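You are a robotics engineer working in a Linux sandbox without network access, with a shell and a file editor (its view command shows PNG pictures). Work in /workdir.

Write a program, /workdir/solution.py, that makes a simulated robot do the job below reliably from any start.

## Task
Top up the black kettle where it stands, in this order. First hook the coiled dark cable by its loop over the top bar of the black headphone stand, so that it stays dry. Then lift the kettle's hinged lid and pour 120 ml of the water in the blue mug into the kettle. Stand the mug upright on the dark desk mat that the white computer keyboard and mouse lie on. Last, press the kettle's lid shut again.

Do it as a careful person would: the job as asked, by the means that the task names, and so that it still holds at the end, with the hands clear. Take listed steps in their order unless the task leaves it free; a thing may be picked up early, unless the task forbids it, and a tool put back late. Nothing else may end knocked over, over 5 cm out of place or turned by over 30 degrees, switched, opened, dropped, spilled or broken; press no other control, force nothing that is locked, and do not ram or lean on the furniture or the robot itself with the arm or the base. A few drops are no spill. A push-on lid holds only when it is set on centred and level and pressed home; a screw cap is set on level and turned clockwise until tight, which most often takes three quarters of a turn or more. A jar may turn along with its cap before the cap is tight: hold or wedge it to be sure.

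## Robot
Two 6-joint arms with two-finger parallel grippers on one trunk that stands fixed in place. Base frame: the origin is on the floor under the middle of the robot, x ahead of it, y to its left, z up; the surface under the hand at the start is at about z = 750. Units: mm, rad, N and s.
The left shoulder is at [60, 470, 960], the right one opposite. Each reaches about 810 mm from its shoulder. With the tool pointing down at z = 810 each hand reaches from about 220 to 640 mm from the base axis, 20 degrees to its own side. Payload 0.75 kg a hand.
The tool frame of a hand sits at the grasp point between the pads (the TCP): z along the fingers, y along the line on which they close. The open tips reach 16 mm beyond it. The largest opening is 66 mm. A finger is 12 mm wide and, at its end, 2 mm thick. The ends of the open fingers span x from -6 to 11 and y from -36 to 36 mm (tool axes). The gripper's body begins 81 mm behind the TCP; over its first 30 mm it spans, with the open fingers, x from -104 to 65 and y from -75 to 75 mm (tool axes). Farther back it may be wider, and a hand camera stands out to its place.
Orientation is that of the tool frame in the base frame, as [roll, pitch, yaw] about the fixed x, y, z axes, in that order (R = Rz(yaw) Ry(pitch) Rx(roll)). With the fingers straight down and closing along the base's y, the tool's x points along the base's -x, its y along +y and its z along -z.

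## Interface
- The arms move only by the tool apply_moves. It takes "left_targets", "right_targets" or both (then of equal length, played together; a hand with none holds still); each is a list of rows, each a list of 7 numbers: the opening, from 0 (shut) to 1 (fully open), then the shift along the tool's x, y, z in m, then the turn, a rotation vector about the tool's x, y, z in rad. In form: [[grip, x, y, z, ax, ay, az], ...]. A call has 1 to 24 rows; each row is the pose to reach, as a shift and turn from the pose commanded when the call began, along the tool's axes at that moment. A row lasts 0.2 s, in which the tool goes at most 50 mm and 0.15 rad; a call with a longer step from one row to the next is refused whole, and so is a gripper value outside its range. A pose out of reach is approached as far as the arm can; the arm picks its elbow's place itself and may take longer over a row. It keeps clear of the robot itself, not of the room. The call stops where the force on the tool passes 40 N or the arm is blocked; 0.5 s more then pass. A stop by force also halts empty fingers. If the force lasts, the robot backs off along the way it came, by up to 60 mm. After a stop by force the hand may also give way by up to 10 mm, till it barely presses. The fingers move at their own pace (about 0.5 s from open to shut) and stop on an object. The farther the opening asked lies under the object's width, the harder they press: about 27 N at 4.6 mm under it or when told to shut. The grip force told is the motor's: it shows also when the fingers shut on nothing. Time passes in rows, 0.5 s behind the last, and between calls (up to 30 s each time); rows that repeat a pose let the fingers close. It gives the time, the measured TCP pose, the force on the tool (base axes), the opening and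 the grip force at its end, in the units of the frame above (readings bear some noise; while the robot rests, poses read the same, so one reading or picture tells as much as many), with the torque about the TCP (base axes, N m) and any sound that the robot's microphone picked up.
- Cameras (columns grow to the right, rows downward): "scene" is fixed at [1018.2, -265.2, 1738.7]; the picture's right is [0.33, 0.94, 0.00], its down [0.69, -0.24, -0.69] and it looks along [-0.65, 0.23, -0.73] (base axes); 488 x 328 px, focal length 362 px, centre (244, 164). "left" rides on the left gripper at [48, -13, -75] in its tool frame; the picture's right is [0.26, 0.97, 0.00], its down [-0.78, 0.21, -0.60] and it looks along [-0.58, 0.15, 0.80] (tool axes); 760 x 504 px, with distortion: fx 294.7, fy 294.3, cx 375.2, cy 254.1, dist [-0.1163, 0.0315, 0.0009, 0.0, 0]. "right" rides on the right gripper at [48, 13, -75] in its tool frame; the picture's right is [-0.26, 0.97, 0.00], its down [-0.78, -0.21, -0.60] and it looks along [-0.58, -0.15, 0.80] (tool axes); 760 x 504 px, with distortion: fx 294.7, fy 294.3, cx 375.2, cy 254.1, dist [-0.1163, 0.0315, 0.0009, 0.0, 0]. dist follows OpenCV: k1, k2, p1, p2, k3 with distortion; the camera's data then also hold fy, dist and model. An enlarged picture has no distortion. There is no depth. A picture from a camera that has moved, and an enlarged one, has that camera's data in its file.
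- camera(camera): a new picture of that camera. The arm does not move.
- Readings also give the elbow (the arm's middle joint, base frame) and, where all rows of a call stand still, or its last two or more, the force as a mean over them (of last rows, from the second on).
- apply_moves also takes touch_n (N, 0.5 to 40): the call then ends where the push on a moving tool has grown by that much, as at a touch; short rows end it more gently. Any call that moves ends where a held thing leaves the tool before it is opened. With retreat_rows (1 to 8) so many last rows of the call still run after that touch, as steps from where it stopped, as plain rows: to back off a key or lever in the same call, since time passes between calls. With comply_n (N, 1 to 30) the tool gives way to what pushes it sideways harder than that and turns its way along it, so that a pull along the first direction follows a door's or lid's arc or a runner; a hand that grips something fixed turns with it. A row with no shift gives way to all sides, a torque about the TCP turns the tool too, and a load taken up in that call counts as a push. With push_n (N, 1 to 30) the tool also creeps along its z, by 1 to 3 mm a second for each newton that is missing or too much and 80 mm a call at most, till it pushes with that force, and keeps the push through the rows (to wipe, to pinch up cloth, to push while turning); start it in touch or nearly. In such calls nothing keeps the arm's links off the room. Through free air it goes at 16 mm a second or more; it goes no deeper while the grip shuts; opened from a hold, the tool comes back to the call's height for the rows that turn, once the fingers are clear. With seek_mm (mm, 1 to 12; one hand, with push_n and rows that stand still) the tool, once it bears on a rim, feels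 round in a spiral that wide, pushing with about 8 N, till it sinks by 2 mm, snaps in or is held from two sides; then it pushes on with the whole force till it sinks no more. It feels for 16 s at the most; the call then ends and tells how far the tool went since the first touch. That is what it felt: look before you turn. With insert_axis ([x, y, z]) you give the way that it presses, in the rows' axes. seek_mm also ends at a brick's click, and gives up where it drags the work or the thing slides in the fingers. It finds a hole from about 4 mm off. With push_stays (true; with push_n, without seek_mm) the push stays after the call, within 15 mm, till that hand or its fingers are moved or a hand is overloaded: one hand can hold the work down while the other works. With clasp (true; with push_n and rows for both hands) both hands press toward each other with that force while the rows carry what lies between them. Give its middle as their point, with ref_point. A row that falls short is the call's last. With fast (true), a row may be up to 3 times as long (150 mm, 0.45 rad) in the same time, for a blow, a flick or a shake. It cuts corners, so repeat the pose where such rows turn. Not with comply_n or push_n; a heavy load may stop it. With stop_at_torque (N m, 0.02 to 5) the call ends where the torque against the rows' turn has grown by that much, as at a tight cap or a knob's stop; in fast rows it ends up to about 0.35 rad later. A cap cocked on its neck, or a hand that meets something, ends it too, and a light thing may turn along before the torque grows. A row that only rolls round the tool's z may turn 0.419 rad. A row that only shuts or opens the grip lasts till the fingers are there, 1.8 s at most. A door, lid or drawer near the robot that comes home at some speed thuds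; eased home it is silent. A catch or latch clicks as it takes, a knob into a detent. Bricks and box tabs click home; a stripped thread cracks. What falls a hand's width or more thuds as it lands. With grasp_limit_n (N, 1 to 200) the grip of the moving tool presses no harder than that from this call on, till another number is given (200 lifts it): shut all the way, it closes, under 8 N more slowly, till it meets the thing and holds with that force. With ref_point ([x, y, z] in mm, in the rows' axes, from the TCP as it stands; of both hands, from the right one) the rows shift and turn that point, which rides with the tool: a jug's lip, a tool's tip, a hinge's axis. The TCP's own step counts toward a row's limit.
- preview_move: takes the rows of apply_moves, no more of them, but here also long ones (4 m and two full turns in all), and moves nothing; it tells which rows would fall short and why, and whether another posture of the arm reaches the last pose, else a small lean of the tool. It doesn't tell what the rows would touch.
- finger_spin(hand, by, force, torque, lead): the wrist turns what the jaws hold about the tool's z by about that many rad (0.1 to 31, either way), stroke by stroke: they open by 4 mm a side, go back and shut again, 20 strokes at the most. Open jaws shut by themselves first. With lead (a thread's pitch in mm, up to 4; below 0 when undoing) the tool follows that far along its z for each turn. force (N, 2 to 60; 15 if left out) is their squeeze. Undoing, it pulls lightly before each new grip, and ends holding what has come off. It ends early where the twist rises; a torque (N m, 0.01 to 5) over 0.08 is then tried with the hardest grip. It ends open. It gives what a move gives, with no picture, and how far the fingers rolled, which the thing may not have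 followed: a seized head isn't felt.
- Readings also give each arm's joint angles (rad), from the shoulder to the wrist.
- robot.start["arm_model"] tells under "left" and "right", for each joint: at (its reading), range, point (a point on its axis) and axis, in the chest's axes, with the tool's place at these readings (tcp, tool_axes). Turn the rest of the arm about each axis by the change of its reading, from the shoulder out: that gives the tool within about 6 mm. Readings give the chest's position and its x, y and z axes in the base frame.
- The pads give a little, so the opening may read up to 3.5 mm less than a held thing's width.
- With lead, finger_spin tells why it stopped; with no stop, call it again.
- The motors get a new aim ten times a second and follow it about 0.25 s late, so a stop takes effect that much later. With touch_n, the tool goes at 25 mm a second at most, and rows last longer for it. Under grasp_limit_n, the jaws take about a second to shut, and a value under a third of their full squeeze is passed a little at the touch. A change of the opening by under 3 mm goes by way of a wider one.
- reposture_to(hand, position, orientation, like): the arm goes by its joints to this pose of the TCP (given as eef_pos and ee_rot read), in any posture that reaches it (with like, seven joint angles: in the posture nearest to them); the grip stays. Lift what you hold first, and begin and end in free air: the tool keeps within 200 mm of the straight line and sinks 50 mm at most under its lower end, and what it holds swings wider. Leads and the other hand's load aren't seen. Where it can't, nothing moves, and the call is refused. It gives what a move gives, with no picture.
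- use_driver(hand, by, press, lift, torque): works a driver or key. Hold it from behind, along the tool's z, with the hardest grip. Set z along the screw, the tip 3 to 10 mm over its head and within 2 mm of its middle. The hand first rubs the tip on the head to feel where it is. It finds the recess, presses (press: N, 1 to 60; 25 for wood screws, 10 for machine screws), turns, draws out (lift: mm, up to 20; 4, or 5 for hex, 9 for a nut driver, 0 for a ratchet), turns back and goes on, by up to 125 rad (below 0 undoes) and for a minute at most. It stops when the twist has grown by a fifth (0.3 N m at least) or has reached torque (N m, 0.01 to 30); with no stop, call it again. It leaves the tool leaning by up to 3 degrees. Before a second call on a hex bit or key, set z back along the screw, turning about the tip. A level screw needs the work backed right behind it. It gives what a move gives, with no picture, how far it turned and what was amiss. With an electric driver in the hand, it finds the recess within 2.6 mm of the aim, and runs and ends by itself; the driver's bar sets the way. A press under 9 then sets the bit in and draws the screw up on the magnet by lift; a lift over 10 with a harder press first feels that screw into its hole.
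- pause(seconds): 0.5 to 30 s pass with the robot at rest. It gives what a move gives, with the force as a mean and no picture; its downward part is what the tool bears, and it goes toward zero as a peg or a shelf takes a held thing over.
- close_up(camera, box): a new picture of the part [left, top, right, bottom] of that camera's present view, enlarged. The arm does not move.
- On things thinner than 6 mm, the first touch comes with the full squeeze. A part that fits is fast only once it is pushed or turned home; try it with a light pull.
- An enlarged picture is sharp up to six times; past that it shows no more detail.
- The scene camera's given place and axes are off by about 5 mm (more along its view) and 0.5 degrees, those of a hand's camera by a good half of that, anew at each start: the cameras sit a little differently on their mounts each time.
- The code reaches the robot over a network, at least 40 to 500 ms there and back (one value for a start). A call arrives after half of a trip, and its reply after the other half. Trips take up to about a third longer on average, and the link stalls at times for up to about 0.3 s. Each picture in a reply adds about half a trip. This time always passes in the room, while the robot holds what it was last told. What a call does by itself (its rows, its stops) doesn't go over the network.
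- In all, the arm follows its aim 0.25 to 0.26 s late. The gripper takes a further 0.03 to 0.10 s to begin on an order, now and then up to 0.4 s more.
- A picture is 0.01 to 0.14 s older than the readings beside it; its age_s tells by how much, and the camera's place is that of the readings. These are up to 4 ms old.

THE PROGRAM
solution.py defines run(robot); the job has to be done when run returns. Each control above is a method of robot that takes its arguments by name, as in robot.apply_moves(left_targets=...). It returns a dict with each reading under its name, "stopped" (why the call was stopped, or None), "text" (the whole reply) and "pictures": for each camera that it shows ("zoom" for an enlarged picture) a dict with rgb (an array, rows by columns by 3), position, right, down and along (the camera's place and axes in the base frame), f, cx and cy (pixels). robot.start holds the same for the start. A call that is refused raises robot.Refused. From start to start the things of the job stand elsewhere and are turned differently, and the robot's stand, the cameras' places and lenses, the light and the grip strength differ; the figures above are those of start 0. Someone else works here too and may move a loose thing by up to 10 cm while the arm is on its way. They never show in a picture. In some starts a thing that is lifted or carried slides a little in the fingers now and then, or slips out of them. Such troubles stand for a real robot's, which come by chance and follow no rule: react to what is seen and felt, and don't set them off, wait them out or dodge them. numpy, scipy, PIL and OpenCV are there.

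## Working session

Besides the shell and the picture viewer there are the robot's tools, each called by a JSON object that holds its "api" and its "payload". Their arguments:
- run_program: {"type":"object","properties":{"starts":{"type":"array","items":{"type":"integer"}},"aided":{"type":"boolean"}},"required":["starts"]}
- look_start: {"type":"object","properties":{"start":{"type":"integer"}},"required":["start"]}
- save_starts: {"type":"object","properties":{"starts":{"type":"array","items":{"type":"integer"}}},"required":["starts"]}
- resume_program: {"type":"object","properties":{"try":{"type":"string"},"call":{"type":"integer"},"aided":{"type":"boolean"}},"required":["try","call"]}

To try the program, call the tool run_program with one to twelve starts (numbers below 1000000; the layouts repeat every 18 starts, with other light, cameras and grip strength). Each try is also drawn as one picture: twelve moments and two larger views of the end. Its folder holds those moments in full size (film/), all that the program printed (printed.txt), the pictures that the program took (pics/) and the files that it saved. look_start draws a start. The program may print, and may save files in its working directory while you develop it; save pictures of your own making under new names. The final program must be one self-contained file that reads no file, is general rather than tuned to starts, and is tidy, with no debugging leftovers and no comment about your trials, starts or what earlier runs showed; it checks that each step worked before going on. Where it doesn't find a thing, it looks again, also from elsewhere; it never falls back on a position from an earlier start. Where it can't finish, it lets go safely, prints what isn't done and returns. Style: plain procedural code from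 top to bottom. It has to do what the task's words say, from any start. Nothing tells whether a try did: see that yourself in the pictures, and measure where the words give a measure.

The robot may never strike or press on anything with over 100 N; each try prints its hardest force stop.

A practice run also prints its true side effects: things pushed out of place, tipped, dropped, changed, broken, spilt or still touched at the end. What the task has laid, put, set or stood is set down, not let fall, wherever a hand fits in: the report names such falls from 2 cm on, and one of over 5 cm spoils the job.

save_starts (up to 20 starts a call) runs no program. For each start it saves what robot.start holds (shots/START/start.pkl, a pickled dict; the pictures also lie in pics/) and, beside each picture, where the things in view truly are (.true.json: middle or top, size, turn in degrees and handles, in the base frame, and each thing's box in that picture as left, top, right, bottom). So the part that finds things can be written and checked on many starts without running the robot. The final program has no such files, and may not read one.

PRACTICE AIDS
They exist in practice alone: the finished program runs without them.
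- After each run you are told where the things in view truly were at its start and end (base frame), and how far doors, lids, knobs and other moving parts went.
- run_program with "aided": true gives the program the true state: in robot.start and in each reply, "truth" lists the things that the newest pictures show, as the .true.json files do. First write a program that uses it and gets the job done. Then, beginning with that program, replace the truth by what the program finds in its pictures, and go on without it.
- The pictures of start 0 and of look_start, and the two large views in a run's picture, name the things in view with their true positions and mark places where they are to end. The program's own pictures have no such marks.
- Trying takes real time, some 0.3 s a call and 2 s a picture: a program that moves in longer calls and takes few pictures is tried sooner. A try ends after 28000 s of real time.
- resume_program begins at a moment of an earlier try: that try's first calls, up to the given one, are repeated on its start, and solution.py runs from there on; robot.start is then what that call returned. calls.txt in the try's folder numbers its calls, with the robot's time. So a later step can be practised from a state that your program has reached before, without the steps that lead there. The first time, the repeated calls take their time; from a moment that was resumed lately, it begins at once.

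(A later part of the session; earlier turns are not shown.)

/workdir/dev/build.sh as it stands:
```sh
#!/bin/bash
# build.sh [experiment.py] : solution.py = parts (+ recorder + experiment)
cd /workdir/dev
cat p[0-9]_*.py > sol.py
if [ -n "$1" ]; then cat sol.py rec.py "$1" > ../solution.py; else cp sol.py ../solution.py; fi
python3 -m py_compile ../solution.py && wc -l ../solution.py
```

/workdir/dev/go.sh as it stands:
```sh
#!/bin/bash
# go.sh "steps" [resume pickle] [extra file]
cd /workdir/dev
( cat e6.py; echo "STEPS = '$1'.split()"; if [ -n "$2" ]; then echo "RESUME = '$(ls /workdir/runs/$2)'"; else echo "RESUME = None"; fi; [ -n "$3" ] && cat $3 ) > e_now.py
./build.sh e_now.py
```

```bash
cd /workdir/dev; cat p6_cable.py p7_lid.py
```

```text
# ---------------------------------------------------------------- the cable

COIL_OPENING, COIL_RELEASE = 38.0, 22.0
THREAD = np.array([(98, 0, 288), (82, 0, 281), (66, 0, 272), (52, 0, 264), (38, 0, 261), (26, 0, 257),
                   (24, 0, 251)], float)


def cable_grasps():
    """Tool poses in the cable's axes with one finger inside the coil and the tips just over the desk."""
    around, tilt, flip = grid(np.arange(45, 316, 15), (-42, -35, -25, -12, 0, 12, 25, 35, 42), (0, 180))
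    poses = (shift(COIL * heading(around)) @ turn(Z, around - np.pi / 2) @ turn(Y, np.pi + tilt) @ turn(Z, flip)
             @ shift(-1.5, 0, -11))
    lowest = placed(poses, np.array([[-5.0, 0, 16], [8, 0, 16]]))[..., 2].min(-1)
    return shift(0, 0, 1.0 - lowest) @ poses


def threadings(stand):
    """Rows of the cable's poses that take its loop over the tip of the bar, and the cost of each row."""
    face, spin, lean, skew = grid((-90, 90), np.arange(0, 360, 20), (0, 12, 24), (-24, -12, 0, 12, 24))
    facing = turn(Z, skew) @ turn(Y, face - lean) @ turn(Z, spin) @ shift(0, 0, -COIL_Z)
    askew = np.hypot(lean - 12 * DEG, skew) / (30 * DEG)
    return stand @ shift(THREAD) @ facing[:, None], -0.5 * askew ** 2 - 0.1 * (1 + facing[:, 2, 0]) ** 2


def hangings(w, arm, holds, count):
    """For poses of the cable in the hand: the best worth of hanging it, and the tool's poses for that.
    A coil that is held at its top would stay on the finger."""
    rows, liking = threadings(w.things["stand"])
    tools = inverse(holds)
    poses = rows @ (shift(4 * unit(tools[:, :3, 3] * [1, 1, 0])) @ tools)[:, None, None]
    leave = poses[:, :, -1:] @ shift(0, 0, np.array([-15.0, -35, -60]))
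    q, room = joint_path(arm, np.concatenate([poses, leave], 2))
    on_top = np.maximum(poses[:, :, -1, 2, 3] - rows[:, -1, 2, 3], 0) / COIL
    worth = liking + ease(room, 15 * DEG) - on_top ** 2
    best = np.full(len(holds), -np.inf), np.zeros((len(holds), len(THREAD), 4, 4))
    for k, hold in enumerate(holds):
        tried = ranked(worth[k], count)
        if len(tried):
            way, load = q[k, tried], SimpleNamespace(name="cable", pose=hold)
            opened = carried(tool_at(arm, way[:, len(THREAD) - 1:]), finger_balls(COIL_RELEASE))
            total = (worth[k, tried] + ease(clearance(w, arm, way, touched=["stand"], load=load).min(-1) - 5, 20)
                     + ease(clearance(w, arm, way[:, :len(THREAD) - 1], 12, load=load).min(-1) - 1, 10)
                     + ease(room_left(w, arm, opened, ["cable"]).min(-1), 12))
            best[0][k], best[1][k] = total.max(), poses[k, tried[total.argmax()]]
    return best


def plan_cable(w, arm):
    """The grasp, in the cable's axes, that is best for both taking it up and hanging it."""
    grasps = cable_grasps()
    q, room = joint_path(arm, shift(0, 0, np.array([0.0, 30, 70])) @ w.things["cable"] @ grasps[:, None])
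    fingers = carried(tool_at(arm, q), finger_balls(COIL_OPENING))
    worth = (ease(room, 12 * DEG) + ease(room_left(w, arm, arm_balls(arm, q)).min(-1) - 4, 20)
             + ease(room_left(w, arm, fingers, ["cable", "desk"]).min(-1) - 3, 15))
    tried = ranked(worth, 150)
    if not len(tried):
        return None
    total = worth[tried] + hangings(w, arm, inverse(grasps[tried]), 40)[0]
    return grasps[tried[total.argmax()]] if np.isfinite(total.max()) else None


def take_cable(w, arm):
    """Tries to pinch the coil and lift it; tells whether the hand has it."""
    grasp = plan_cable(w, arm)
    if grasp is None:
        return False
    arm.opening = COIL_OPENING
    if not close_in(w, arm, "cable", shift(0, 0, np.array([75.0, 28, -1])) @ grasp):
        return False
    hold = inverse(tool_now(arm)) @ w.things["cable"]
    if not 3 < grip(w, arm, 0) < 18:
        grip(w, arm, COIL_OPENING)
    glide(w, arm, shift(0, 0, 70) @ tool_now(arm), 12)
    if 3 < arm.width < 18:
        arm.load = SimpleNamespace(name="cable", pose=hold)
    return arm.load is not None


def seat_cable(arm, view):
    """Fits the way that the coil sits in the fingers; tells whether it is still there."""
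    def moved(x):
        return view.tool @ shift(x[3:]) @ twist(np.r_[x[:3], 0, 0, 0]) @ arm.load.pose
    if arm.width < 3:
        return False
    view = SimpleNamespace(**{**vars(view), "screen": view.screen[:0]})
    pose = moved(fit_outline([view], lambda x: [(CABLE, moved(x))], [0.08, 0.15, 0.12, 3, 1.5, 3], (5, 3, 2)))
    if support([view], [(CABLE, pose)], (), 1.5) > 0.27:
        arm.load.pose = inverse(view.tool) @ pose
    return True


def thread_cable(w, arm):
    """Tries to take the loop over the bar and let it go there; tells whether it got that far."""
    seat_cable(arm, take(w, arm.hand))
    worth, poses = hangings(w, arm, arm.load.pose[None], 400)
    if not np.isfinite(worth[0]):
        return False
    loops = inverse(w.things["stand"]) @ poses[0] @ arm.load.pose
    if not travel(w, arm, joints_for(arm, poses[0, 0])[0], 30):
        return False
    for ahead in (loops[:2], loops[2:]):
        view, before = take(w, arm.hand), tool_now(arm)
        if not seat_cable(arm, view) or not confirm(w, "stand", view):
            return False
        way = w.things["stand"] @ ahead @ inverse(arm.load.pose)
        if glide(w, arm, way, 8) or gap(tool_now(arm), way[-1])[0] > 10 or arm.width < 3:
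            glide(w, arm, np.concatenate([way[-2::-1], [before]]), 8, learn=False)
            return False
    grip(w, arm, COIL_RELEASE)
    arm.load = None
    del w.things["cable"]
    glide(w, arm, tool_now(arm) @ shift(0, 0, -60), 8)
    return True


def hanging_support(w, view):
    """How well a view shows the cable's loop around the bar, hanging in the likeliest way that isn't edge on."""
    def hung(x):
        return (w.things["stand"] @ shift(x[0], 0, BAR) @ turn(Z, x[1]) @ turn(X, x[2])
                @ shift(0, 0, x[4] + BAR_RADIUS + COIL_HALF - COIL) @ turn(Y, x[3] + np.pi / 2))
    guesses = [np.array([along, swing * DEG, rock * DEG, 0, 0])
               for along, swing, rock in product(range(-22, 60, 6), range(-36, 37, 18), range(-40, 41, 20))]
    guesses = [x for x in guesses if abs(unit(view.pose[:3, 3] - hung(x)[:3, 3]) @ hung(x)[:3, 2]) > 0.45]
    guesses.sort(key=lambda x: -support([view], [(LOOP, hung(x))], (), 3))
    fits = [guess + fit_outline([view], lambda x: [(LOOP, hung(guess + x))], [5, 0.2, 0.2, 0.15, 2], (4, 3, 2))
            for guess in guesses[:5]]
    return max([support([view], [(LOOP, hung(x))], (), 1.5) for x in fits], default=0.0)


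def cable_hangs(w, arm):
    """Looks at the bar, from more than one side if need be."""
    for sides in ((-25, -12, 0, 12, 25), (-45, -30, 135, 150), (30, 45, 210, 225), (0, 165, 180, 195)):
        stand = w.things["stand"]
        bearings = np.arctan2(stand[1, 0], stand[0, 0]) / DEG + np.array(sides)
        view = watch(w, arm, (stand @ shift(20, 0, BAR - 25))[:3, 3], 130, (0, 15, 30, 45), bearings)
        if view and not confirm(w, "stand", view):
            look_for(w, arm, "stand")
        if view and hanging_support(w, view) > 0.37:
            return True
    return False


def hang_cable(w):
    arm = nearest_arm(w, "stand")
    for _ in range(6):
        if arm.load or take_cable(w, arm):
            if thread_cable(w, arm):
                if cable_hangs(w, arm):
                    return rest(w, arm)
                w.things["cable"] = shift(w.things["stand"][:3, 3])
            elif arm.width > 3:
                look_for(w, arm, "stand")
                continue
        arm.load = None
        look_for(w, arm, "cable")
    raise RuntimeError("the cable doesn't get onto the bar")


# ---------------------------------------------------------------- the lid

KNOB_OPENING, LID_WIDE = 48.0, 70 * DEG


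def swings(w, arm, first, last):
    """The best way to take the knob from one angle of the lid to another: its worth and (around, tilt, tilt at the end)."""
    around, tilt, slip = grid(np.arange(0, 360, 15), np.arange(-60, 61, 12), np.arange(-60, 61, 15))
    keep = np.abs(tilt + slip) < 65 * DEG
    choices = np.column_stack([around, tilt, tilt + slip])[keep]
    angles = np.linspace(first, last, 6)
    poses = knob_poses(w.things["kettle"], choices, angles)
    back = shift(0, 0, np.array([-25.0, -50]))
    q, room = joint_path(arm, np.concatenate([poses[:, :1] @ back[::-1], poses, poses[:, -1:] @ back], 1))
    askew = np.abs(np.sin(choices[:, 0]))
    worth = ease(room, 15 * DEG) - 0.25 * askew ** 2 - 0.3 * (choices[:, 1:] ** 2).sum(1) - 0.2 * slip[keep] ** 2
    tried = ranked(worth, 150)
    if not len(tried):
        return -np.inf, None
    total, known = worth[tried], w.lid
    for column, w.lid in enumerate(np.r_[first, first, angles, last, last]):
        total = (total + ease(clearance(w, arm, q[tried, column], KNOB_OPENING, touched=["lid"]) - 3, 15) / 4)
    w.lid = known
    return total.max(), choices[tried[total.argmax()]]


def knob_poses(kettle, choices, angles):
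    """Tool poses that hold the knob at each angle of the lid, while it swivels between the pads."""
    share = (angles - angles[0]) / (angles[-1] - angles[0])
    tilt = choices[..., 1:2] + (choices[..., 2:] - choices[..., 1:2]) * share
    return lid_pose(kettle, angles) @ shift(KNOB) @ turn(Z, choices[..., :1]) @ turn(Y, np.pi + tilt) @ shift(-1.5, 0, -3)


def see_lid(w, arm):
    """Looks at the kettle from above and finds its place and the angle of its lid."""
    for attempt in range(3):
        view = watch(w, arm, w.things["kettle"][:3, 3] + (RIM + 30) * Z, 150 + 30 * attempt, (35, 50, 65))
        if view and fit_kettle(w, view):
            return
        look_for(w, arm, "kettle")
    raise RuntimeError("the kettle's lid can't be seen")


def lid_support(view, kettle, angle):
    """A lid that is nearly shut counts only as far as its knob shows, as its edge is much like the kettle's rim."""
    whole, knob = (support([view], [(shape, lid_pose(kettle, angle))], [(KETTLE, kettle)], 2) for shape in (LID, LID_KNOB))
    return whole if angle > 20 * DEG else min(whole, 2 * knob)


def fit_kettle(w, view):
    """Fits the kettle's place and the angle of its lid to a view, if it shows them; in doubt the lid is as it was."""
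    def parts(x):
        kettle = shift(x[:3]) @ body @ turn(Z, x[3])
        return [(KETTLE, kettle), (LID, lid_pose(kettle, angle + x[4]))]
    body, angle, blockers = w.things["kettle"], w.lid, blockers_for(w, "kettle")
    body = parts(fit_outline([view], lambda x: parts(x)[:1], [8, 8, 2, 0.1, 0.1], (7, 4, 2.5), blockers))[0][1]
    angle = max(np.arange(0, 86, 2) * DEG, key=lambda a: lid_support(view, body, a) + 0.15 * np.exp(-((a - w.lid) / 0.3) ** 2))
    x = fit_outline([view], parts, [4, 4, 2, 0.05, 0.05], (4, 2.5, 1.5), blockers)
    if support([view], parts(x), blockers, 1.5) < SURE - 0.05:
        return False
    w.things["kettle"], w.lid = parts(x)[0][1], angle + x[4]
    return True


def swing_lid(w, last):
    """Tries to take the lid by its knob to an angle, and lets go; gives the arm, with the tool's pose at the knob if it got there."""
    plans = {hand: swings(w, arm, w.lid, last) for hand, arm in w.arms.items()}
    arm = w.arms[max(plans, key=lambda hand: plans[hand][0])]
    worth, choice = plans[arm.hand]
    if not np.isfinite(worth):
        raise RuntimeError("neither arm can work the kettle's lid")
    rest(w, other_arm(w, arm))
    poses = knob_poses(np.eye(4), choice, np.linspace(w.lid, last, 12))
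    arm.opening = KNOB_OPENING
    if close_in(w, arm, "kettle", poses[0] @ shift(0, 0, np.array([-75.0, -35, 0]))):
        if 15 < grip(w, arm, 0, grasp_limit_n=10) < 29 and not glide(w, arm, w.things["kettle"] @ poses[1:], 8, learn=False):
            w.lid = last
        grip(w, arm, KNOB_OPENING, grasp_limit_n=200)
        glide(w, arm, tool_now(arm) @ shift(0, 0, -50), 10)
    return arm


def open_lid(w):
    for _ in range(4):
        arm = swing_lid(w, LID_OPEN - 2 * DEG)
        see_lid(w, arm)
        if w.lid > LID_WIDE:
            return rest(w, arm)
    raise RuntimeError("the kettle's lid doesn't open")


def press_lid(w, arm):
    """Presses the knob straight down with the shut fingertips."""
    tilt, around = grid((0, 12, 24), np.arange(0, 360, 15))
    tips = shift(KNOB + 3 * Z) @ turn(Z, around) @ turn(Y, np.pi + tilt) @ shift(-1.5, 0, -16)
    stages = shift(0, 0, np.array([50.0, 15, 2])) @ tips[:, None]
    q, room = joint_path(arm, w.things["kettle"] @ stages)
    worth = ease(room, 25 * DEG) + ease(clearance(w, arm, q, 0, touched=["lid"]).min(-1) - 3, 15) - 2 * tilt ** 2
    arm.opening = 0
    for k in ranked(worth - 0.1 * np.abs(q[:, 0] - joints_now(arm)).max(-1), 1):
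        if close_in(w, arm, "kettle", stages[k]):
            over = tool_now(arm)
            glide(w, arm, shift(0, 0, -10) @ over, 2, learn=False)
            glide(w, arm, shift(0, 0, 50) @ over, 10)


def shut_lid(w):
    for _ in range(4):
        arm = swing_lid(w, 0.0) if w.lid > 8 * DEG else nearest_arm(w, "kettle")
        if w.lid <= 8 * DEG:
            press_lid(w, arm)
        see_lid(w, arm)
        if w.lid < 3.5 * DEG:
            return rest(w, arm)
    raise RuntimeError("the kettle's lid doesn't shut")
```

```bash
cd /workdir/dev; cat p8_mug.py p9_run.py; cat t41.py; cat e6.py rec.py
```

```text
# ---------------------------------------------------------------- the mug

TOP_UP, RIM_OPENING, TIPPING = 120.0, 44.0, 5.5 * DEG
FLOW = 0.21   # ml a second that run over the lip, for each (ml that stand above it) ** 1.5


def rim_holds(lean=28 * DEG):
    """Poses of the mug in the tool's axes when its wall is pinched from a slant, with either finger inside."""
    around, side = grid(np.arange(40, 321, 20), (-90, 90))
    return (shift(4.8, 34.3 * np.sign(side), -11.5) @ turn(Y, np.pi - lean) @ turn(Z, -side - around)
            @ shift(0, 0, -MUG_HEIGHT))


def pouring(w, arm, choices, tilts):
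    """The mug's poses as it tips; a choice is the bearing, the lip's angle from the handle and the lip's least height.
    To spare the arm's reach, the lip stays nearer to the shoulder until the water runs."""
    toward, lip, least = np.moveaxis(np.asarray(choices)[..., None], -2, 0)
    above = np.maximum(np.interp(tilts, np.array([30, 45, 60, 80]) * DEG, (88, 62, 44, 30)), least)
    mouth = placed(w.things["kettle"], np.array([[-17, 0, RIM]]))[0]
    nearer = np.interp(tilts - tilts[0], np.array([0, 8, 16]) * DEG, (40, 16, 2))[:, None] * unit((arm.shoulder - mouth) * [1, 1, 0])
    return (shift(mouth + nearer) @ turn(Z, toward) @ shift(-11 - 0.12 * above, 0, above)
            @ turn(Y, tilts) @ shift(-MUG_BORE - 2, 0, -MUG_HEIGHT) @ turn(Z, -lip))


def hidden_share(w, arm, q, mugs):
    """Share of the held mug that the arm hides from the scene camera."""
    points = placed(mugs, np.array([(x, y, z) for x, y in ((30, 0), (-30, 0), (0, 30), (0, -30)) for z in (5, 75)]))
    return behind_balls(arm_balls(arm, q), points, w.whole["scene"].pose[:3, 3]).mean(-1)


def pourings(w, arm, holds, tilts, count, near=None):
    """For poses of the mug in the hand: the best worth of pouring from it, and the choice for that, perhaps near another.
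    A lip aside from the fingers lets the mug swivel, most of all toward the line of the fingers."""
    toward, aside, least = grid(np.arange(0, 360, 8), np.arange(-48, 49, 12), np.array([30, 55, 80, 105]) / DEG)
    best = np.full(len(holds), -np.inf), np.zeros((len(holds), 3))
    for k, (hold, tool) in enumerate(zip(holds, inverse(holds))):
        choices = np.column_stack([toward, wrap(np.arctan2(tool[1, 3], tool[0, 3]) + np.pi + aside), least])
        mugs = pouring(w, arm, choices, tilts)
        q, room = joint_path(arm, mugs @ tool)
        liking = -np.where(aside * hold[1, 3] > 0, 3, 0.6) * aside ** 2 - (least / 170) ** 2
        worth = liking + 1.5 * ease(room, 16 * DEG) + ease(np.abs(choices[:, 1]) - 30 * DEG, 20 * DEG)
        if near is not None:
            worth -= 0.6 * np.abs(wrap(choices - near)[:, :2]).sum(1)
        tried = ranked(worth, count)
        if len(tried):
            load = SimpleNamespace(name="mug", pose=hold)
            total = (worth[tried] + 1.5 * ease(clearance(w, arm, q[tried], 14, touched=["kettle"], load=load).min(-1) - 6, 25)
                     + ease(clearance(w, arm, q[tried], 14, load=load).min(-1) - 2, 10)
                     - hidden_share(w, arm, q[tried, -2], mugs[tried, -2]) ** 2)
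            best[0][k], best[1][k] = total.max(), choices[tried[total.argmax()]]
    return best


def places_at(w, arm, spots):
    """Poses for standing the mug at those of some spots that are free, and the worth of each."""
    spots = np.column_stack([spots[:, :2], surface_height(w, spots)])
    poses = (shift(spots)[:, None] @ turn(Z, np.arange(0, 360, 20) * DEG)).reshape(-1, 4, 4)
    worth = (ease(room_left(w, arm, carried(poses, LOADS["mug"]), ["desk", "mug"]) - 8, 25)
             + 0.5 * ease(np.abs((poses[:, :3, 3] - w.mat.edge) @ w.mat.inward) - MUG_RADIUS, 50))
    return poses[np.isfinite(worth)], worth[np.isfinite(worth)]


def on_mat(w, arm):
    along = np.arange(w.mat.ends[0] + 70, w.mat.ends[1] - 70, 30)[:, None] * np.cross(Z, w.mat.inward)
    return places_at(w, arm, np.vstack([w.mat.edge + depth * w.mat.inward + along for depth in (60, 75, 95)]))


def on_desk(w, arm, width):
    """Places between the robot and the mat, up to some way to either side."""
    spots = np.array(list(product((242, 265, 290, 320, 355, 395, 435, 475), range(-width, width + 1, 30), [DESK])))
    return places_at(w, arm, spots[(spots - w.mat.edge) @ w.mat.inward < 0])


def settings(w, arm, holds, places):
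    """For poses of the mug in the hand: the best worth of standing it on one of the places, and its pose there."""
    poses = places[0] @ inverse(holds)[:, None]
    q, room = joint_path(arm, np.stack([shift(0, 0, 70) @ poses, poses], 2))
    worth = places[1] + ease(room, 20 * DEG)
    best = np.full(len(holds), -np.inf), np.zeros((len(holds), 4, 4))
    for k in range(len(holds)):
        tried = ranked(worth[k], 40)
        if len(tried):
            total = worth[k, tried] + ease(clearance(w, arm, q[k, tried], RIM_OPENING, ["desk"], skip=["mug"]).min(-1) - 8, 25)
            best[0][k], best[1][k] = total.max(), places[0][tried[total.argmax()]]
    return best


def takings(w, arm, mugs):
    """For poses of the standing mug: the worth of taking it up in each of the rim holds."""
    q, room = joint_path(arm, shift(0, 0, np.array([0.0, 45, 95])) @ mugs[..., None, None, :, :] @ inverse(rim_holds())[:, None])
    worth, able = ease(room, 14 * DEG), room > 0
    worth[able] += ease(clearance(w, arm, q[able][:, ::2], RIM_OPENING, skip=["mug"]).min(-1) - 4, 20)
    return worth


def relays(w, taker, uses):
    """Places between the arms from which one can take the mug, with their worth; uses: that of each hold afterwards."""
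    poses, worth = on_desk(w, taker, 180)
    worth = worth + (takings(w, taker, poses) + uses).max(-1)
    return poses[np.isfinite(worth)], worth[np.isfinite(worth)]


def toward_mat(w, arm):
    """Places for an arm to leave the mug: on the mat, or else where the other arm can take it there."""
    other = other_arm(w, arm)
    direct, relayed = on_mat(w, arm), relays(w, other, settings(w, other, rim_holds(), on_mat(w, other))[0] - 0.8)
    return np.vstack([direct[0], relayed[0]]), np.r_[direct[1], relayed[1]]


def water_in(level, tilt):
    """Millilitres in the tilted mug when the water stands at this level in its middle."""
    across = np.arange(0.25 - MUG_BORE, MUG_BORE, 0.5)
    depth = np.maximum(np.asarray(level)[..., None] - MUG_FLOOR + across * np.tan(tilt)[..., None], 0)
    return depth @ np.sqrt(MUG_BORE ** 2 - across ** 2) / 1000


def water_kept(tilt):
    return water_in(MUG_HEIGHT - MUG_BORE * np.tan(tilt), tilt)


def tilt_to_keep(water):
    """The tilt at which so many ml stand level with the lip."""
    tilts = np.arange(85, 20, -0.5) * DEG
    return np.interp(water, water_kept(tilts), tilts)


def left_after(water, tilts):
    """Millilitres that stay in the mug when it goes through tilts, one a row."""
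    for before, after in zip(tilts, tilts[1:]):
        for share in np.arange(0.05, 1, 0.1):
            water = water - 0.02 * FLOW * np.maximum(water - water_kept(before + share * (after - before)), 0) ** 1.5
    return water


def sweep_to_keep(water, keep, first):
    """Tilts, one a row, that tip the mug from a first tilt and bring it back with so many ml left."""
    ramp = np.linspace(0, 1, 2 + int((tilt_to_keep(keep) - first) / TIPPING))
    rise = np.r_[ramp, np.ones(int(np.clip((water - keep) / 15, 0, 3))), ramp[-2::-1]]
    peaks = np.arange(85 * DEG, first, -0.5 * DEG)
    return first + rise * (np.interp(keep, left_after(water, first + np.outer(rise, peaks - first)), peaks) - first)


def gauge(w, arm):
    """Looks into the standing mug from a slant, finds its place and gives the millilitres in it."""
    for bearings in (range(0, 360, 30), (60, 90, 120), (240, 270, 300), (150, 180, 210)):
        view = watch(w, arm, w.things["mug"][:3, 3] + MUG_HEIGHT * Z, 90, (68, 76), bearings)
        if view and not confirm(w, "mug", view):
            look_for(w, arm, "mug")
        elif view:
            view = zoom_on(w, arm.hand, w.things["mug"][:3, 3] + 60 * Z, 70)
            mug, rim, _ = fit_mug(view, w.things["mug"], (4, 2, 1), (0.03, 0.03))
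            level, edge = water_level(view, mug)
            if rim > 0.3 and edge > 0.2 and tilt_of(mug) < 5 * DEG:
                return water_in(level, 0.0)
    raise RuntimeError("the water in the mug can't be seen")


def side_views(w, arm, mug):
    """Enlarged views of the held mug, as many as are asked for: the scene camera's and, if it is tilted, the free hand's."""
    centre, free = (mug @ shift(MUG.middle))[:3, 3], other_arm(w, arm)
    yield zoom_on(w, "scene", centre, 85)
    if tilt_of(mug) > 20 * DEG:
        view = watch(w, free, centre, 260, (5, 20, 35)) and zoom_on(w, free.hand, centre, 85)
        rest(w, free)
        yield view


def seat_mug(w, arm):
    """Fits the way that the mug sits in the fingers, with its tilt as seen from the side; tells whether it is there.
    It may swivel between the pads, but can hardly rock."""
    view, middle = take(w, arm.hand), shift(0, 0, MUG_HEIGHT - 10)
    guess, tilts, pads = view.tool @ arm.load.pose, (0.15, 0.004), view.tool[:3, 1]
    for side in filter(None, side_views(w, arm, guess)):
        fits = [fit_mug(side, guess, (20, 12, 6, 3, 1.5, 1)[first:], (0.15, 0.05), pads) for first in range(4)]
        mug, _, share = max(fits, key=lambda fit: fit[2])
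        if share > 0.3 and abs(mug[:3, 2] @ pads) < 0.1:
            guess, tilts = shift((guess @ middle - mug @ middle)[:3, 3]) @ by_handle(side, mug), (0.003, 0.003)
            break
    for reaches in ((10, 6, 3, 1.5), (20, 15, 10, 6, 3, 1.5)):
        mug, rim, _ = fit_mug(view, guess, reaches, tilts, pads)
        if rim > 0.25 and arm.width > 2.5:
            w.things["mug"] = by_handle(view, mug)
            arm.load.pose = inverse(view.tool) @ w.things["mug"]
            return True
    return False


def check_hold(w, arm):
    if not seat_mug(w, arm):
        raise RuntimeError("the mug has left the fingers")


def held_well(arm):
    """Whether the rim still lies behind the grasp point."""
    return (arm.load.pose @ shift(0, 0, MUG_HEIGHT))[2, 3] < 1


def take_mug(w, arm, uses):
    """Pinches the mug's rim and lifts it; uses: the worth of each of the rim holds for what follows."""
    for _ in range(5):
        worth = takings(w, arm, w.things["mug"]) + uses
        if not np.isfinite(worth.max()):
            return False
        arm.opening = RIM_OPENING
        if close_in(w, arm, "mug", shift(0, 0, np.array([95.0, 42, 0])) @ inverse(rim_holds()[worth.argmax()])):
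            standing, hold = w.things["mug"], inverse(tool_now(arm)) @ w.things["mug"]
            if 3.5 < grip(w, arm, 0) < 13:
                arm.load = SimpleNamespace(name="mug", pose=hold)
                glide(w, arm, shift(0, 0, 18) @ tool_now(arm), 4)
                if seat_mug(w, arm) and not glide(w, arm, shift(0, 0, 40) @ righted(w.things["mug"]) @ inverse(arm.load.pose), 8):
                    if seat_mug(w, arm):
                        return True
                if arm.width > 2.5:
                    glide(w, arm, standing @ inverse(arm.load.pose), 4, learn=False)
                arm.load, w.things["mug"] = None, standing
            grip(w, arm, RIM_OPENING)
            glide(w, arm, shift(0, 0, 70) @ tool_now(arm), 10)
        look_for(w, arm, "mug")
    raise RuntimeError("the mug can't be taken up")


def set_mug(w, arm, places):
    """Stands the held mug on one of the places, rather a near one, and takes the hand off it."""
    for _ in range(4):
        far, turned = gap(places[0], righted(w.things["mug"]))
        (worth,), (place,) = settings(w, arm, arm.load.pose[None], (places[0], places[1] - far / 900 - turned / 10))
        arrived = np.isfinite(worth) and travel(w, arm, joints_for(arm, shift(0, 0, 60) @ place @ inverse(arm.load.pose))[0], 18)
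        check_hold(w, arm)
        if arrived and not glide(w, arm, shift(0, 0, 16) @ place @ inverse(arm.load.pose), 8):
            check_hold(w, arm)
            if glide(w, arm, shift(0, 0, -6) @ place @ inverse(arm.load.pose), 2.5, learn=False) != "out of reach":
                grip(w, arm, RIM_OPENING)
                arm.load, w.things["mug"] = None, place
                glide(w, arm, shift(0, 0, 70) @ tool_now(arm), 8)
                return
    raise RuntimeError("there is no way to set the mug down")


def kettle_stays(w, arm):
    """Whether the open kettle is still where it was, as the scene camera or else the free hand sees it."""
    kettle, lid = w.things["kettle"], w.lid
    view = from_afar(w, "kettle", 40)
    if not (view and fit_kettle(w, view) and w.lid > LID_WIDE and gap(kettle, w.things["kettle"])[0] < 15):
        w.things["kettle"], w.lid = kettle, lid
        see_lid(w, other_arm(w, arm))
        rest(w, other_arm(w, arm))
    if w.lid < LID_WIDE:
        raise RuntimeError("the kettle's lid has fallen")
    if gap(kettle, w.things["kettle"])[0] > 15:
        return False
    w.things["kettle"], w.lid = kettle, lid
    return True


def over_kettle(w, arm, tilts, choice):
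    """Brings the mug to the kettle's mouth at the first tilt, in legs, as it may shift in the fingers.
    Gives the choice of `pouring`, or None if the mug had better be taken anew."""
    least = None
    for _ in range(7):
        planned = arm.load.pose
        (worth,), (choice,) = pourings(w, arm, planned[None], tilts, 400, choice)
        least = least or min(worth - 1, -2)
        goal = joints_for(arm, pouring(w, arm, choice, tilts)[0] @ inverse(planned))[0]
        path = route(w, arm, goal) if worth > least and held_well(arm) else None
        if path is None:
            return None
        tilt = tilt_of(w.things["mug"])
        steep = mug_tilt(arm, path) > max(tilt + 20 * DEG, 27 * DEG)
        stopped = follow(w, arm, path[:steep.argmax()] if steep.any() else path, 18 if tilt < 20 * DEG else 10)
        check_hold(w, arm)
        if kettle_stays(w, arm) and not stopped and not steep.any() and tilt_of(inverse(planned) @ arm.load.pose) < 4 * DEG:
            return choice
    return None


def pour(w, arm, tilts, water, goal):
    """Pours till `goal` ml are left, in brisk sweeps, as a stream that dies away would cling to the mug's side.
    The second sweep makes up for how the mug has shifted during the first. Tells whether all were made."""
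    choice, tools = None, []
    for keep in [(water + goal) / 2, goal] if water - goal > 75 else [goal]:
        choice = over_kettle(w, arm, tilts, choice)
        if choice is None:
            return False
        water = left_after(water, [tilt_of(tool @ arm.load.pose) for tool in tools])
        tools = pouring(w, arm, choice, sweep_to_keep(water, keep, tilts[0])) @ inverse(arm.load.pose)
        path, room = joint_path(arm, tools)
        if room < -3 * DEG or glide(w, arm, tools[0], 5):
            return False
        note(w, w.robot.pause(seconds=1.5))
        if play(w, arm, path[1:]):
            glide(w, arm, tools[0], 30)
            return False
    return True


def take_to_pour(w, tilts):
    """Takes the mug with the arm that pours best, if need be from a better place; gives the arm and where it may leave the mug."""
    near, ways = nearest_arm(w, "mug"), []
    for arm in w.arms.values():
        ends = toward_mat(w, arm)
        uses = 2 * pourings(w, arm, rim_holds(24 * DEG), tilts, 150)[0] + settings(w, arm, rim_holds(), ends)[0]
        ways.append(((takings(w, arm, w.things["mug"]) + uses).max(), arm, uses, ends, None))
        places = relays(w, arm, uses)
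        worth = takings(w, near, w.things["mug"]) + settings(w, near, rim_holds(), places)[0]
        ways.append((worth.max() - 0.6, arm, uses, ends, places))
    worth, arm, uses, ends, places = max(ways, key=lambda way: way[0])
    if not np.isfinite(worth):
        raise RuntimeError("neither arm can pour into the kettle")
    if places:
        move_mug(w, near, places)
    rest(w, other_arm(w, arm))
    see_lid(w, arm)
    if w.lid < LID_WIDE:
        open_lid(w)
    return (arm, ends) if take_mug(w, arm, uses) else (None, None)


def move_mug(w, arm, places):
    rest(w, other_arm(w, arm))
    if take_mug(w, arm, settings(w, arm, rim_holds(), places)[0]):
        set_mug(w, arm, places)


def top_up(w):
    full = water = gauge(w, nearest_arm(w, "mug"))
    if full < TOP_UP + 15:
        raise RuntimeError("there is too little water in the mug")
    tilts = np.linspace(min(tilt_to_keep(full) - 7 * DEG, 42 * DEG), tilt_to_keep(full - TOP_UP) + 6 * DEG, 5)
    for _ in range(6):
        arm, ends = take_to_pour(w, tilts)
        if arm:
            poured = pour(w, arm, tilts, water, full - TOP_UP)
            set_mug(w, arm, ends if poured and held_well(arm) else on_desk(w, arm, 420))
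            water = gauge(w, arm)
        if full - water > TOP_UP - 10:
            print(f"poured {full - water:.0f} ml")
            return
    raise RuntimeError(f"only {full - water:.0f} ml are poured")


def mug_to_mat(w):
    for _ in range(4):
        if (w.things["mug"][:3, 3] - w.mat.edge) @ w.mat.inward > MUG_RADIUS:
            return
        worths = {hand: (takings(w, arm, w.things["mug"]) + settings(w, arm, rim_holds(), toward_mat(w, arm))[0]).max()
                  for hand, arm in w.arms.items()}
        arm = w.arms[max(worths, key=worths.get)]
        move_mug(w, arm, toward_mat(w, arm))
        gauge(w, arm)
    raise RuntimeError("the mug doesn't get onto the mat")


# ---------------------------------------------------------------- the job

def let_go(w):
    """Sets down whatever is held and takes the hands away."""
    for arm in w.arms.values():
        try:
            if has(arm, "mug") and arm.width > 2.5:
                set_mug(w, arm, on_desk(w, arm, 420))
            elif arm.load and arm.width > 2.5:
                lying = w.things["cable"] @ inverse(arm.load.pose)
                if travel(w, arm, joints_for(arm, shift(0, 0, 70) @ lying)[0]) and not glide(w, arm, lying, 8):
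                    grip(w, arm, COIL_OPENING)
                    arm.load = None
                    glide(w, arm, shift(0, 0, 70) @ lying)
            if not arm.load:
                rest(w, arm)
        except (RuntimeError, w.robot.Refused) as error:
            print(f"the {arm.hand} hand stays where it is: {error}")


def run(robot):
    steps = [(survey, None), (find_things, None), (hang_cable, "hang the cable"), (open_lid, "open the lid"),
             (top_up, "pour the water"), (mug_to_mat, "stand the mug on the mat"), (shut_lid, "shut the lid")]
    w = make_world(robot)
    for number, (step, _) in enumerate(steps):
        try:
            step(w)
        except (RuntimeError, robot.Refused) as error:
            print(f"{error}; not done: " + ", ".join(words for _, words in steps[number:] if words))
            let_go(w)
            return
    print("done")
from lay import *
import sol
TILTS = np.linspace(42, 73, 5) * DEG
def prep(n):
    w = layout(n); w.lid = LID_OPEN; w.whole['scene'] = SimpleNamespace(pose=shift(w.eye)); del w.things['cable']
    return w
def describe(w, arm, k, lean=22):
    hold = rim_holds(lean * DEG)[k]
    (v,), (c,) = pourings(w, arm, hold[None], TILTS, 400)
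    if not np.isfinite(v): return 'none'
    tool = inverse(hold); mugs = pouring(w, arm, c, TILTS)
    q, room = joint_path(arm, mugs @ tool); load = SimpleNamespace(name='mug', pose=hold)
    aside = wrap(c[1] - np.arctan2(tool[1, 3], tool[0, 3]) - np.pi)
    return f"v {v:.2f} side {np.sign(hold[1,3]):.0f} tow {c[0]/DEG:.0f} aside {aside/DEG:.0f} least {c[2]:.0f} bend {(q[:,2].min()-arm.crank)/DEG:.0f} pitch {q[:,4].min()/DEG:.0f} room {room/DEG:.0f} clr {clearance(w, arm, q, 14, touched=['kettle'], load=load).min():.0f} hid {hidden_share(w, arm, q[-2], mugs[-2]):.2f}"
if __name__ == '__main__':
  for n in map(int, sys.argv[1:]):
    w = prep(n); t0 = time.time()
    near, ways = nearest_arm(w, "mug"), []
    for arm in w.arms.values():
        ends = toward_mat(w, arm)
        p = pourings(w, arm, rim_holds(22 * DEG), TILTS, 150)[0]; s = settings(w, arm, rim_holds(), ends)
        uses = p + s[0]
        d = takings(w, arm, w.things["mug"]) + uses
        ways.append((d.max(), arm.hand, 'direct', d.argmax(), s[1][d.argmax()][:2, 3].round()))
        places = relays(w, arm, uses)
        s2 = settings(w, near, rim_holds(), places)
        worth = takings(w, near, w.things["mug"]) + s2[0]
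        at = s2[1][worth.argmax()]
        k = (takings(w, arm, at) + uses).argmax() if np.isfinite(worth.max()) else 0
        ways.append((worth.max() - 0.6, arm.hand, at[:2, 3].round(), k, s[1][k][:2, 3].round()))
    best = max(ways, key=lambda x: x[0])
    print(n, xyyaw(w.things['kettle']).round(), [round(float(x[0]), 1) for x in ways], best[1], best[2], '->', best[4], describe(w, w.arms[best[1]], best[3]), '| 15deg:', describe(w, w.arms[best[1]], best[3], 15)[:7], f'{time.time() - t0:.0f}s', flush=True)
def traced(name, show=None):
    f = globals()[name]
    def g(*a, **k):
        t0 = time.process_time(); r = f(*a, **k)
        print('  ' * 2, f'[{len(ROBOT.log) - 1}] {name}', *[x for x in a if isinstance(x, (str, float, int))], *[x.hand for x in a if hasattr(x, 'hand')], '->', show(r, *a, **k) if show else r, f'({time.process_time() - t0:.1f}s)')
        return r
    globals()[name] = g
def tr(name):
    t = truth_pose(ROBOT, name)
    return t and {k: t[k] for k in ('centre', 'top', 'yaw', 'tilt', 'now') if k in t}
def sup(w, name, view): return round(support([view], parts_of(w, name, w.things[name]), blockers_for(w, name), 1.5), 2)
def trace_all():
    traced('confirm', lambda r, w, name, view: (r, sup(w, name, view), xyyaw(w.things[name]), round(w.things[name][2, 3], 1), tr(name)))
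    traced('search', lambda r, w, name, *a: (r[0] is not None and xyyaw(r[0]), round(r[1], 2), tr(name)))
    traced('refit', lambda r, w, name, view: (view.camera, r is not None, r is not None and np.round([support([view], parts_of(w, name, r), blockers_for(w, name), 1.5), *gap(r, w.things[name])], 2)))
    traced('calibrate'); traced('find_mat', lambda r, w: r and (r.edge, r.inward, r.ends))
    traced('travel'); traced('watch', lambda r, *a, **k: r is not None)
    traced('glide', lambda r, w, arm, poses, *a, **k: (r, 'off', tool_now(arm)[:3, 3] - np.reshape(poses, (-1, 4, 4))[-1][:3, 3], 'F', ROBOT.last.get(arm.hand + '_force'), 'w', arm.width))
    traced('grip'); traced('hanging_support'); traced('gauge'); traced('water_level', lambda r, *a: np.array(r))
    traced('fit_mug', lambda r, view, *a: (view.camera, round(view.f), round(tilt_of(r[0]) / DEG, 1), np.array(r[1:])))
    traced('seat_cable', lambda r, arm, view: (r, round(support([view], [(CABLE, view.tool @ arm.load.pose)], (), 1.5), 2), arm.load.pose[:3, 3], arm.load.pose[:3, 2], tr('cable')))
    traced('seat_mug', lambda r, w, arm: (r, round(tilt_of(w.things['mug']) / DEG, 1), placed(arm.load.pose, np.array([[0, 0, 95.]]))[0].round(), arm.load.pose[:3, 2], 'w', arm.width, 'bend', round((arm.motors[2] - arm.crank) / DEG), 'F', round(np.linalg.norm(ROBOT.last[arm.hand + '_force'])), tr('mug')))
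    traced('fit_kettle', lambda r, w, view: (r, sup(w, 'kettle', view), xyyaw(w.things['kettle']), round(w.lid / DEG, 1), tr('lid')))
    traced('pourings', lambda r, *a: (round(r[0].max(), 2), r[1][r[0].argmax()] / [DEG, DEG, 1])); traced('settings', lambda r, *a: (round(r[0].max(), 2), xyyaw(r[1][r[0].argmax()]))); traced('swings', lambda r, *a: (round(r[0], 2), r[1] is not None and r[1] / DEG))
    traced('plan_cable', lambda r, *a: r is not None and r[:3, 2])
    traced('over_kettle', lambda r, *a: r is not None)
    for name in ('take_mug', 'pour', 'set_mug'):
        def after(f, name=name):
            def g(w, *a):
                r = f(w, *a); checkpoint(w, name); return r
            return g
        globals()[name] = after(globals()[name])
    traced('play', lambda r, w, arm, path, **k: (r, ROBOT.log[-1][2]['time'] - ROBOT.log[-2][2]['time'], len(path))) if 0 else None
    traced('sweep_to_keep', lambda r, *a: round(r.max() / DEG, 1))
    f = globals()['take']
    def keep(w, *a):
        v = f(w, *a); v.call = len(ROBOT.log) - 1; SHOTS.append(v); v.things = dict(w.things); v.lid = w.lid
        v.loads = {h: arm.load and (arm.load.name, arm.load.pose) for h, arm in w.arms.items()}
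        return v
    globals()['take'] = keep
SHOTS = []
def run(robot):
    global ROBOT
    robot = ROBOT = Recorder(robot)
    trace_all()
    sys.stdout = open('trace.txt', 'w', buffering=1)
    w = restore(robot, RESUME) if RESUME else make_world(robot)
    try:
        for step in STEPS:
            print('==', step); globals()[step](w)
            if step != 'survey': checkpoint(w, step)
    except Exception:
        traceback.print_exc(file=sys.stdout); checkpoint(w, 'fail')
    finally:
        robot.save(); sys.stdout.close(); sys.stdout = sys.__stdout__
        print(''.join(l for l in open('trace.txt') if l.startswith(('poured', 'Runtime', 'Refused')) or 'Error' in l))
        for v in SHOTS: v.cache = {}
        pickle.dump([v for v in SHOTS if not any(v is u for u in w.views)], open('shots.pkl', 'wb'))


# ======================= development only
import pickle, time, sys, traceback
np.set_printoptions(suppress=True, linewidth=200, precision=2)
class Recorder:
    def __init__(self, robot):
        self.robot, self.start, self.Refused, self.log = robot, robot.start, robot.Refused, []
        self.truth = {}
        self.keep('start', {}, robot.start)
    def keep(self, name, kw, r):
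        self.last = {**self.__dict__.get('last', {}), **r}
        for t in r.get('truth', []): self.truth[t['name'] + (' top' if 'top' in t else '')] = t
        self.log.append((name, kw, {k: v for k, v in r.items() if k not in ('pictures', 'scene', 'left', 'right', 'zoom')},
                         {c: {k: v for k, v in p.items() if k != 'rgb'} for c, p in r.get('pictures', {}).items()}))
    def __getattr__(self, name):
        def call(**kw):
            r = getattr(self.robot, name)(**kw)
            self.keep(name, kw, r)
            if r.get('stopped'): print('  STOP call', len(self.log) - 1, r['stopped'])
            for line in r['text'].split('\n'):
                if 'sound' in line or 'hear' in line: print('  SOUND call', len(self.log) - 1, line)
            return r
        return call
    def save(self):
        pickle.dump(self.log, open('log.pkl', 'wb'))
def dump_world(w, name):
    d = {k: v for k, v in vars(w).items() if k != 'robot'}
    for v in w.views: v.cache = {}
    pickle.dump(d, open(name, 'wb'))
def truth_pose(robot, name):
    key = {'cable': 'coiled cable', 'stand': 'headphone stand top', 'lid': 'kettle lid'}.get(name, name)
    t = robot.truth.get(key)
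    return {k: v for k, v in t.items() if k in ('centre', 'top', 'yaw', 'tilt', 'now', 'foot_top_z', 'pivot') or k not in ('name', 'size', 'box', 'handles', 'moves', 'axis', 'shut_open')} if t else None
def status(w, arm, label, *names):
    r = w.robot.last; h = arm.hand
    print(f'[{len(w.robot.log) - 1}]', label, 't', r.get('time'), 'tcp', tool_now(arm)[:3, 3], 'F', r.get(h + '_force'), 'T', r.get(h + '_wrist_torque'), 'w', arm.width, r.get(h + '_finger_force'), *[truth_pose(w.robot, n) for n in names])
def checkpoint(w, name):
    print('CHECKPOINT', name, 'call', len(w.robot.log) - 1)
    w.truth = w.robot.truth
    dump_world(w, name + '.pkl')
def restore(robot, path):
    w = SimpleNamespace(**pickle.load(open(path, 'rb'))); w.robot = robot
    robot.truth.update({k: v for k, v in w.truth.items() if k not in robot.truth})
    return w
def xyyaw(p): return np.array([p[0, 3], p[1, 3], np.arctan2(p[1, 0], p[0, 0]) / DEG])
```

```bash
cd /workdir/dev; cat lay.py; sed -i 's/p = pourings(w, arm, rim_holds(22 \* DEG), TILTS, 150)\[0\]/p = 2 * pourings(w, arm, rim_holds(24 * DEG), TILTS, 150)[0]/; s/lean=22/lean=24/' t41.py; (python3 t41.py 17 0 5 7 10 1 16 2 3 > a.out 2>&1 &) ; python3 t41.py 4 6 8 9 11 12 13 14 15 > b.out 2>&1; sleep 20; cat a.out b.out
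```

```text
from u import *
BASE_MAT = load('017_start0', 'open_lid.pkl').mat
def layout(n):
    start = pickle.load(open(f'/workdir/shots/{n}/start.pkl', 'rb'))
    tr = {}
    for f in glob.glob(f'/workdir/shots/{n}/pics/*.true.json'):
        for t in json.load(open(f))['things']: tr[t['name'] + (' top' if 'top' in t else '')] = t
    w = make_world(SimpleNamespace(start=start))
    w.things = truth_of(tr)
    if 'desk mat' in tr:
        c = tr['desk mat']['centre']
        m = BASE_MAT; d = np.array([c[0] - 716, c[1] - 305, 0])
        edge = m.edge + d; along = edge @ np.cross(Z, m.inward)
        w.mat = SimpleNamespace(edge=m.edge + d * X, inward=m.inward, ends=(m.ends[0] + d[1], m.ends[1]), clutter=ndimage.shift(m.clutter, d[:2] / CELL, order=0, mode='nearest'))
    p = start['pictures']['scene']; w.eye = np.array(p['position'])
    for arm in w.arms.values():
        arm.motors = rest_joints(arm); arm.read = tool_at(arm, arm.motors)
    w.truth = tr
    return w
if __name__ == '__main__':
    for n in range(18):
        w = layout(n)
        print(n, {k: xyyaw(p).round().astype(int).tolist() for k, p in w.things.items()}, w.mat and (w.mat.edge[0].round(), w.mat.ends), w.eye)
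17 [354. -54. 106.] [-4.5, -5.1, -inf, -3.0] right [242.  90.] -> [561. -90.] v -0.28 side -1 tow 168 aside 24 least 55 bend 95 pitch 41 room 22 clr 26 hid 0.00 | 15deg: v -0.56 16s
0 [434. -72. 104.] [-inf, -inf, -inf, -2.4] right [265.  90.] -> [265.  90.] v -0.44 side -1 tow 160 aside 24 least 55 bend 86 pitch 42 room 19 clr 21 hid 0.00 | 15deg: v -0.60 18s
5 [415.   6. 177.] [-2.6, -3.2, -inf, -4.2] left direct -> [650. 499.] v -1.28 side 1 tow 136 aside -24 least 105 bend 53 pitch 23 room 9 clr 23 hid 0.62 | 15deg: v -1.67 24s
7 [443.   1. 174.] [-2.7, -3.3, -inf, -4.0] left direct -> [650. 499.] v -1.36 side 1 tow 128 aside -48 least 105 bend 53 pitch 28 room 11 clr 18 hid 0.00 | 15deg: v -1.90 24s
10 [352. -31. 159.] [-2.9, -3.5, -inf, -6.3] left direct -> [600. 389.] v -1.44 side 1 tow 120 aside -36 least 105 bend 56 pitch 31 room 13 clr 18 hid 0.62 | 15deg: v -2.00 21s
1 [420. -90. -90.] [-1.2, -1.8, -inf, -2.0] left direct -> [599. 219.] v -0.59 side 1 tow 184 aside -36 least 30 bend 55 pitch 45 room 12 clr 21 hid 0.00 | 15deg: v -1.58 18s
16 [ 365.   72. -167.] [-0.6, -2.0, -inf, -5.3] left direct -> [600. 469.] v -0.29 side 1 tow 136 aside 0 least 80 bend 73 pitch 27 room 13 clr 28 hid 0.00 | 15deg: v -0.64 16s
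2 [365. -36. -64.] [-0.3, -0.9, -inf, -2.8] left direct -> [650. 429.] v -0.17 side 1 tow 216 aside -12 least 30 bend 57 pitch 71 room 15 clr 24 hid 0.00 | 15deg: v -0.55 19s
3 [381. -22.  -2.] [-0.7, -1.3, -inf, -3.2] left direct -> [650. 479.] v -0.37 side -1 tow 56 aside 24 least 55 bend 75 pitch 44 room 16 clr 23 hid 0.00 | 15deg: v -0.66 25s
4 [420. -40. -90.] [-0.4, -1.0, -inf, -2.8] left direct -> [601. 569.] v -0.21 side 1 tow 200 aside -24 least 55 bend 60 pitch 54 room 17 clr 31 hid 0.00 | 15deg: v -0.49 20s
6 [ 375.   10. -169.] [-0.8, -1.4, -inf, -5.7] left direct -> [601. 579.] v -0.40 side 1 tow 128 aside -12 least 80 bend 59 pitch 32 room 16 clr 24 hid 0.12 | 15deg: v -0.85 18s
8 [470. -40. -90.] [-0.6, -1.2, -inf, -3.9] left direct -> [650. 419.] v -0.32 side 1 tow 192 aside -36 least 30 bend 58 pitch 46 room 15 clr 27 hid 0.00 | 15deg: v -1.14 23s
9 [370.  41. -79.] [-0.3, -0.9, -inf, -5.0] left direct -> [601. 589.] v -0.15 side 1 tow 208 aside -12 least 55 bend 83 pitch 55 room 16 clr 28 hid 0.00 | 15deg: v -0.27 20s
11 [ 339. -104. -122.] [-1.2, -1.8, -1.8, -2.1] left direct -> [600. 459.] v -0.62 side 1 tow 168 aside -36 least 30 bend 65 pitch 32 room 13 clr 25 hid 0.00 | 15deg: v -1.22 20s
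12 [307. -60.  45.] [-1.1, -1.7, -inf, -1.7] left direct -> [601. 579.] v -0.55 side -1 tow 104 aside 12 least 80 bend 54 pitch 23 room 9 clr 29 hid 0.00 | 15deg: v -1.06 18s
13 [352.   9. -20.] [-0.4, -1.0, -inf, -4.1] left direct -> [650. 409.] v -0.21 side -1 tow 56 aside 24 least 30 bend 87 pitch 42 room 20 clr 25 hid 0.00 | 15deg: v -0.37 19s
14 [ 393.   36. -172.] [-0.7, -1.3, -inf, -4.8] left direct -> [601. 589.] v -0.33 side 1 tow 136 aside 0 least 80 bend 59 pitch 26 room 12 clr 29 hid 0.00 | 15deg: v -0.68 19s
15 [420.  10. -90.] [-0.4, -1.0, -inf, -4.3] left direct -> [600. 409.] v -0.21 side 1 tow 200 aside -24 least 55 bend 74 pitch 49 room 21 clr 31 hid 0.00 | 15deg: v -0.42 24s
```

```bash
cd /workdir/dev; ./go.sh "survey find_things hang_cable open_lid top_up mug_to_mat shut_lid"
```

```text
2062 ../solution.py
```

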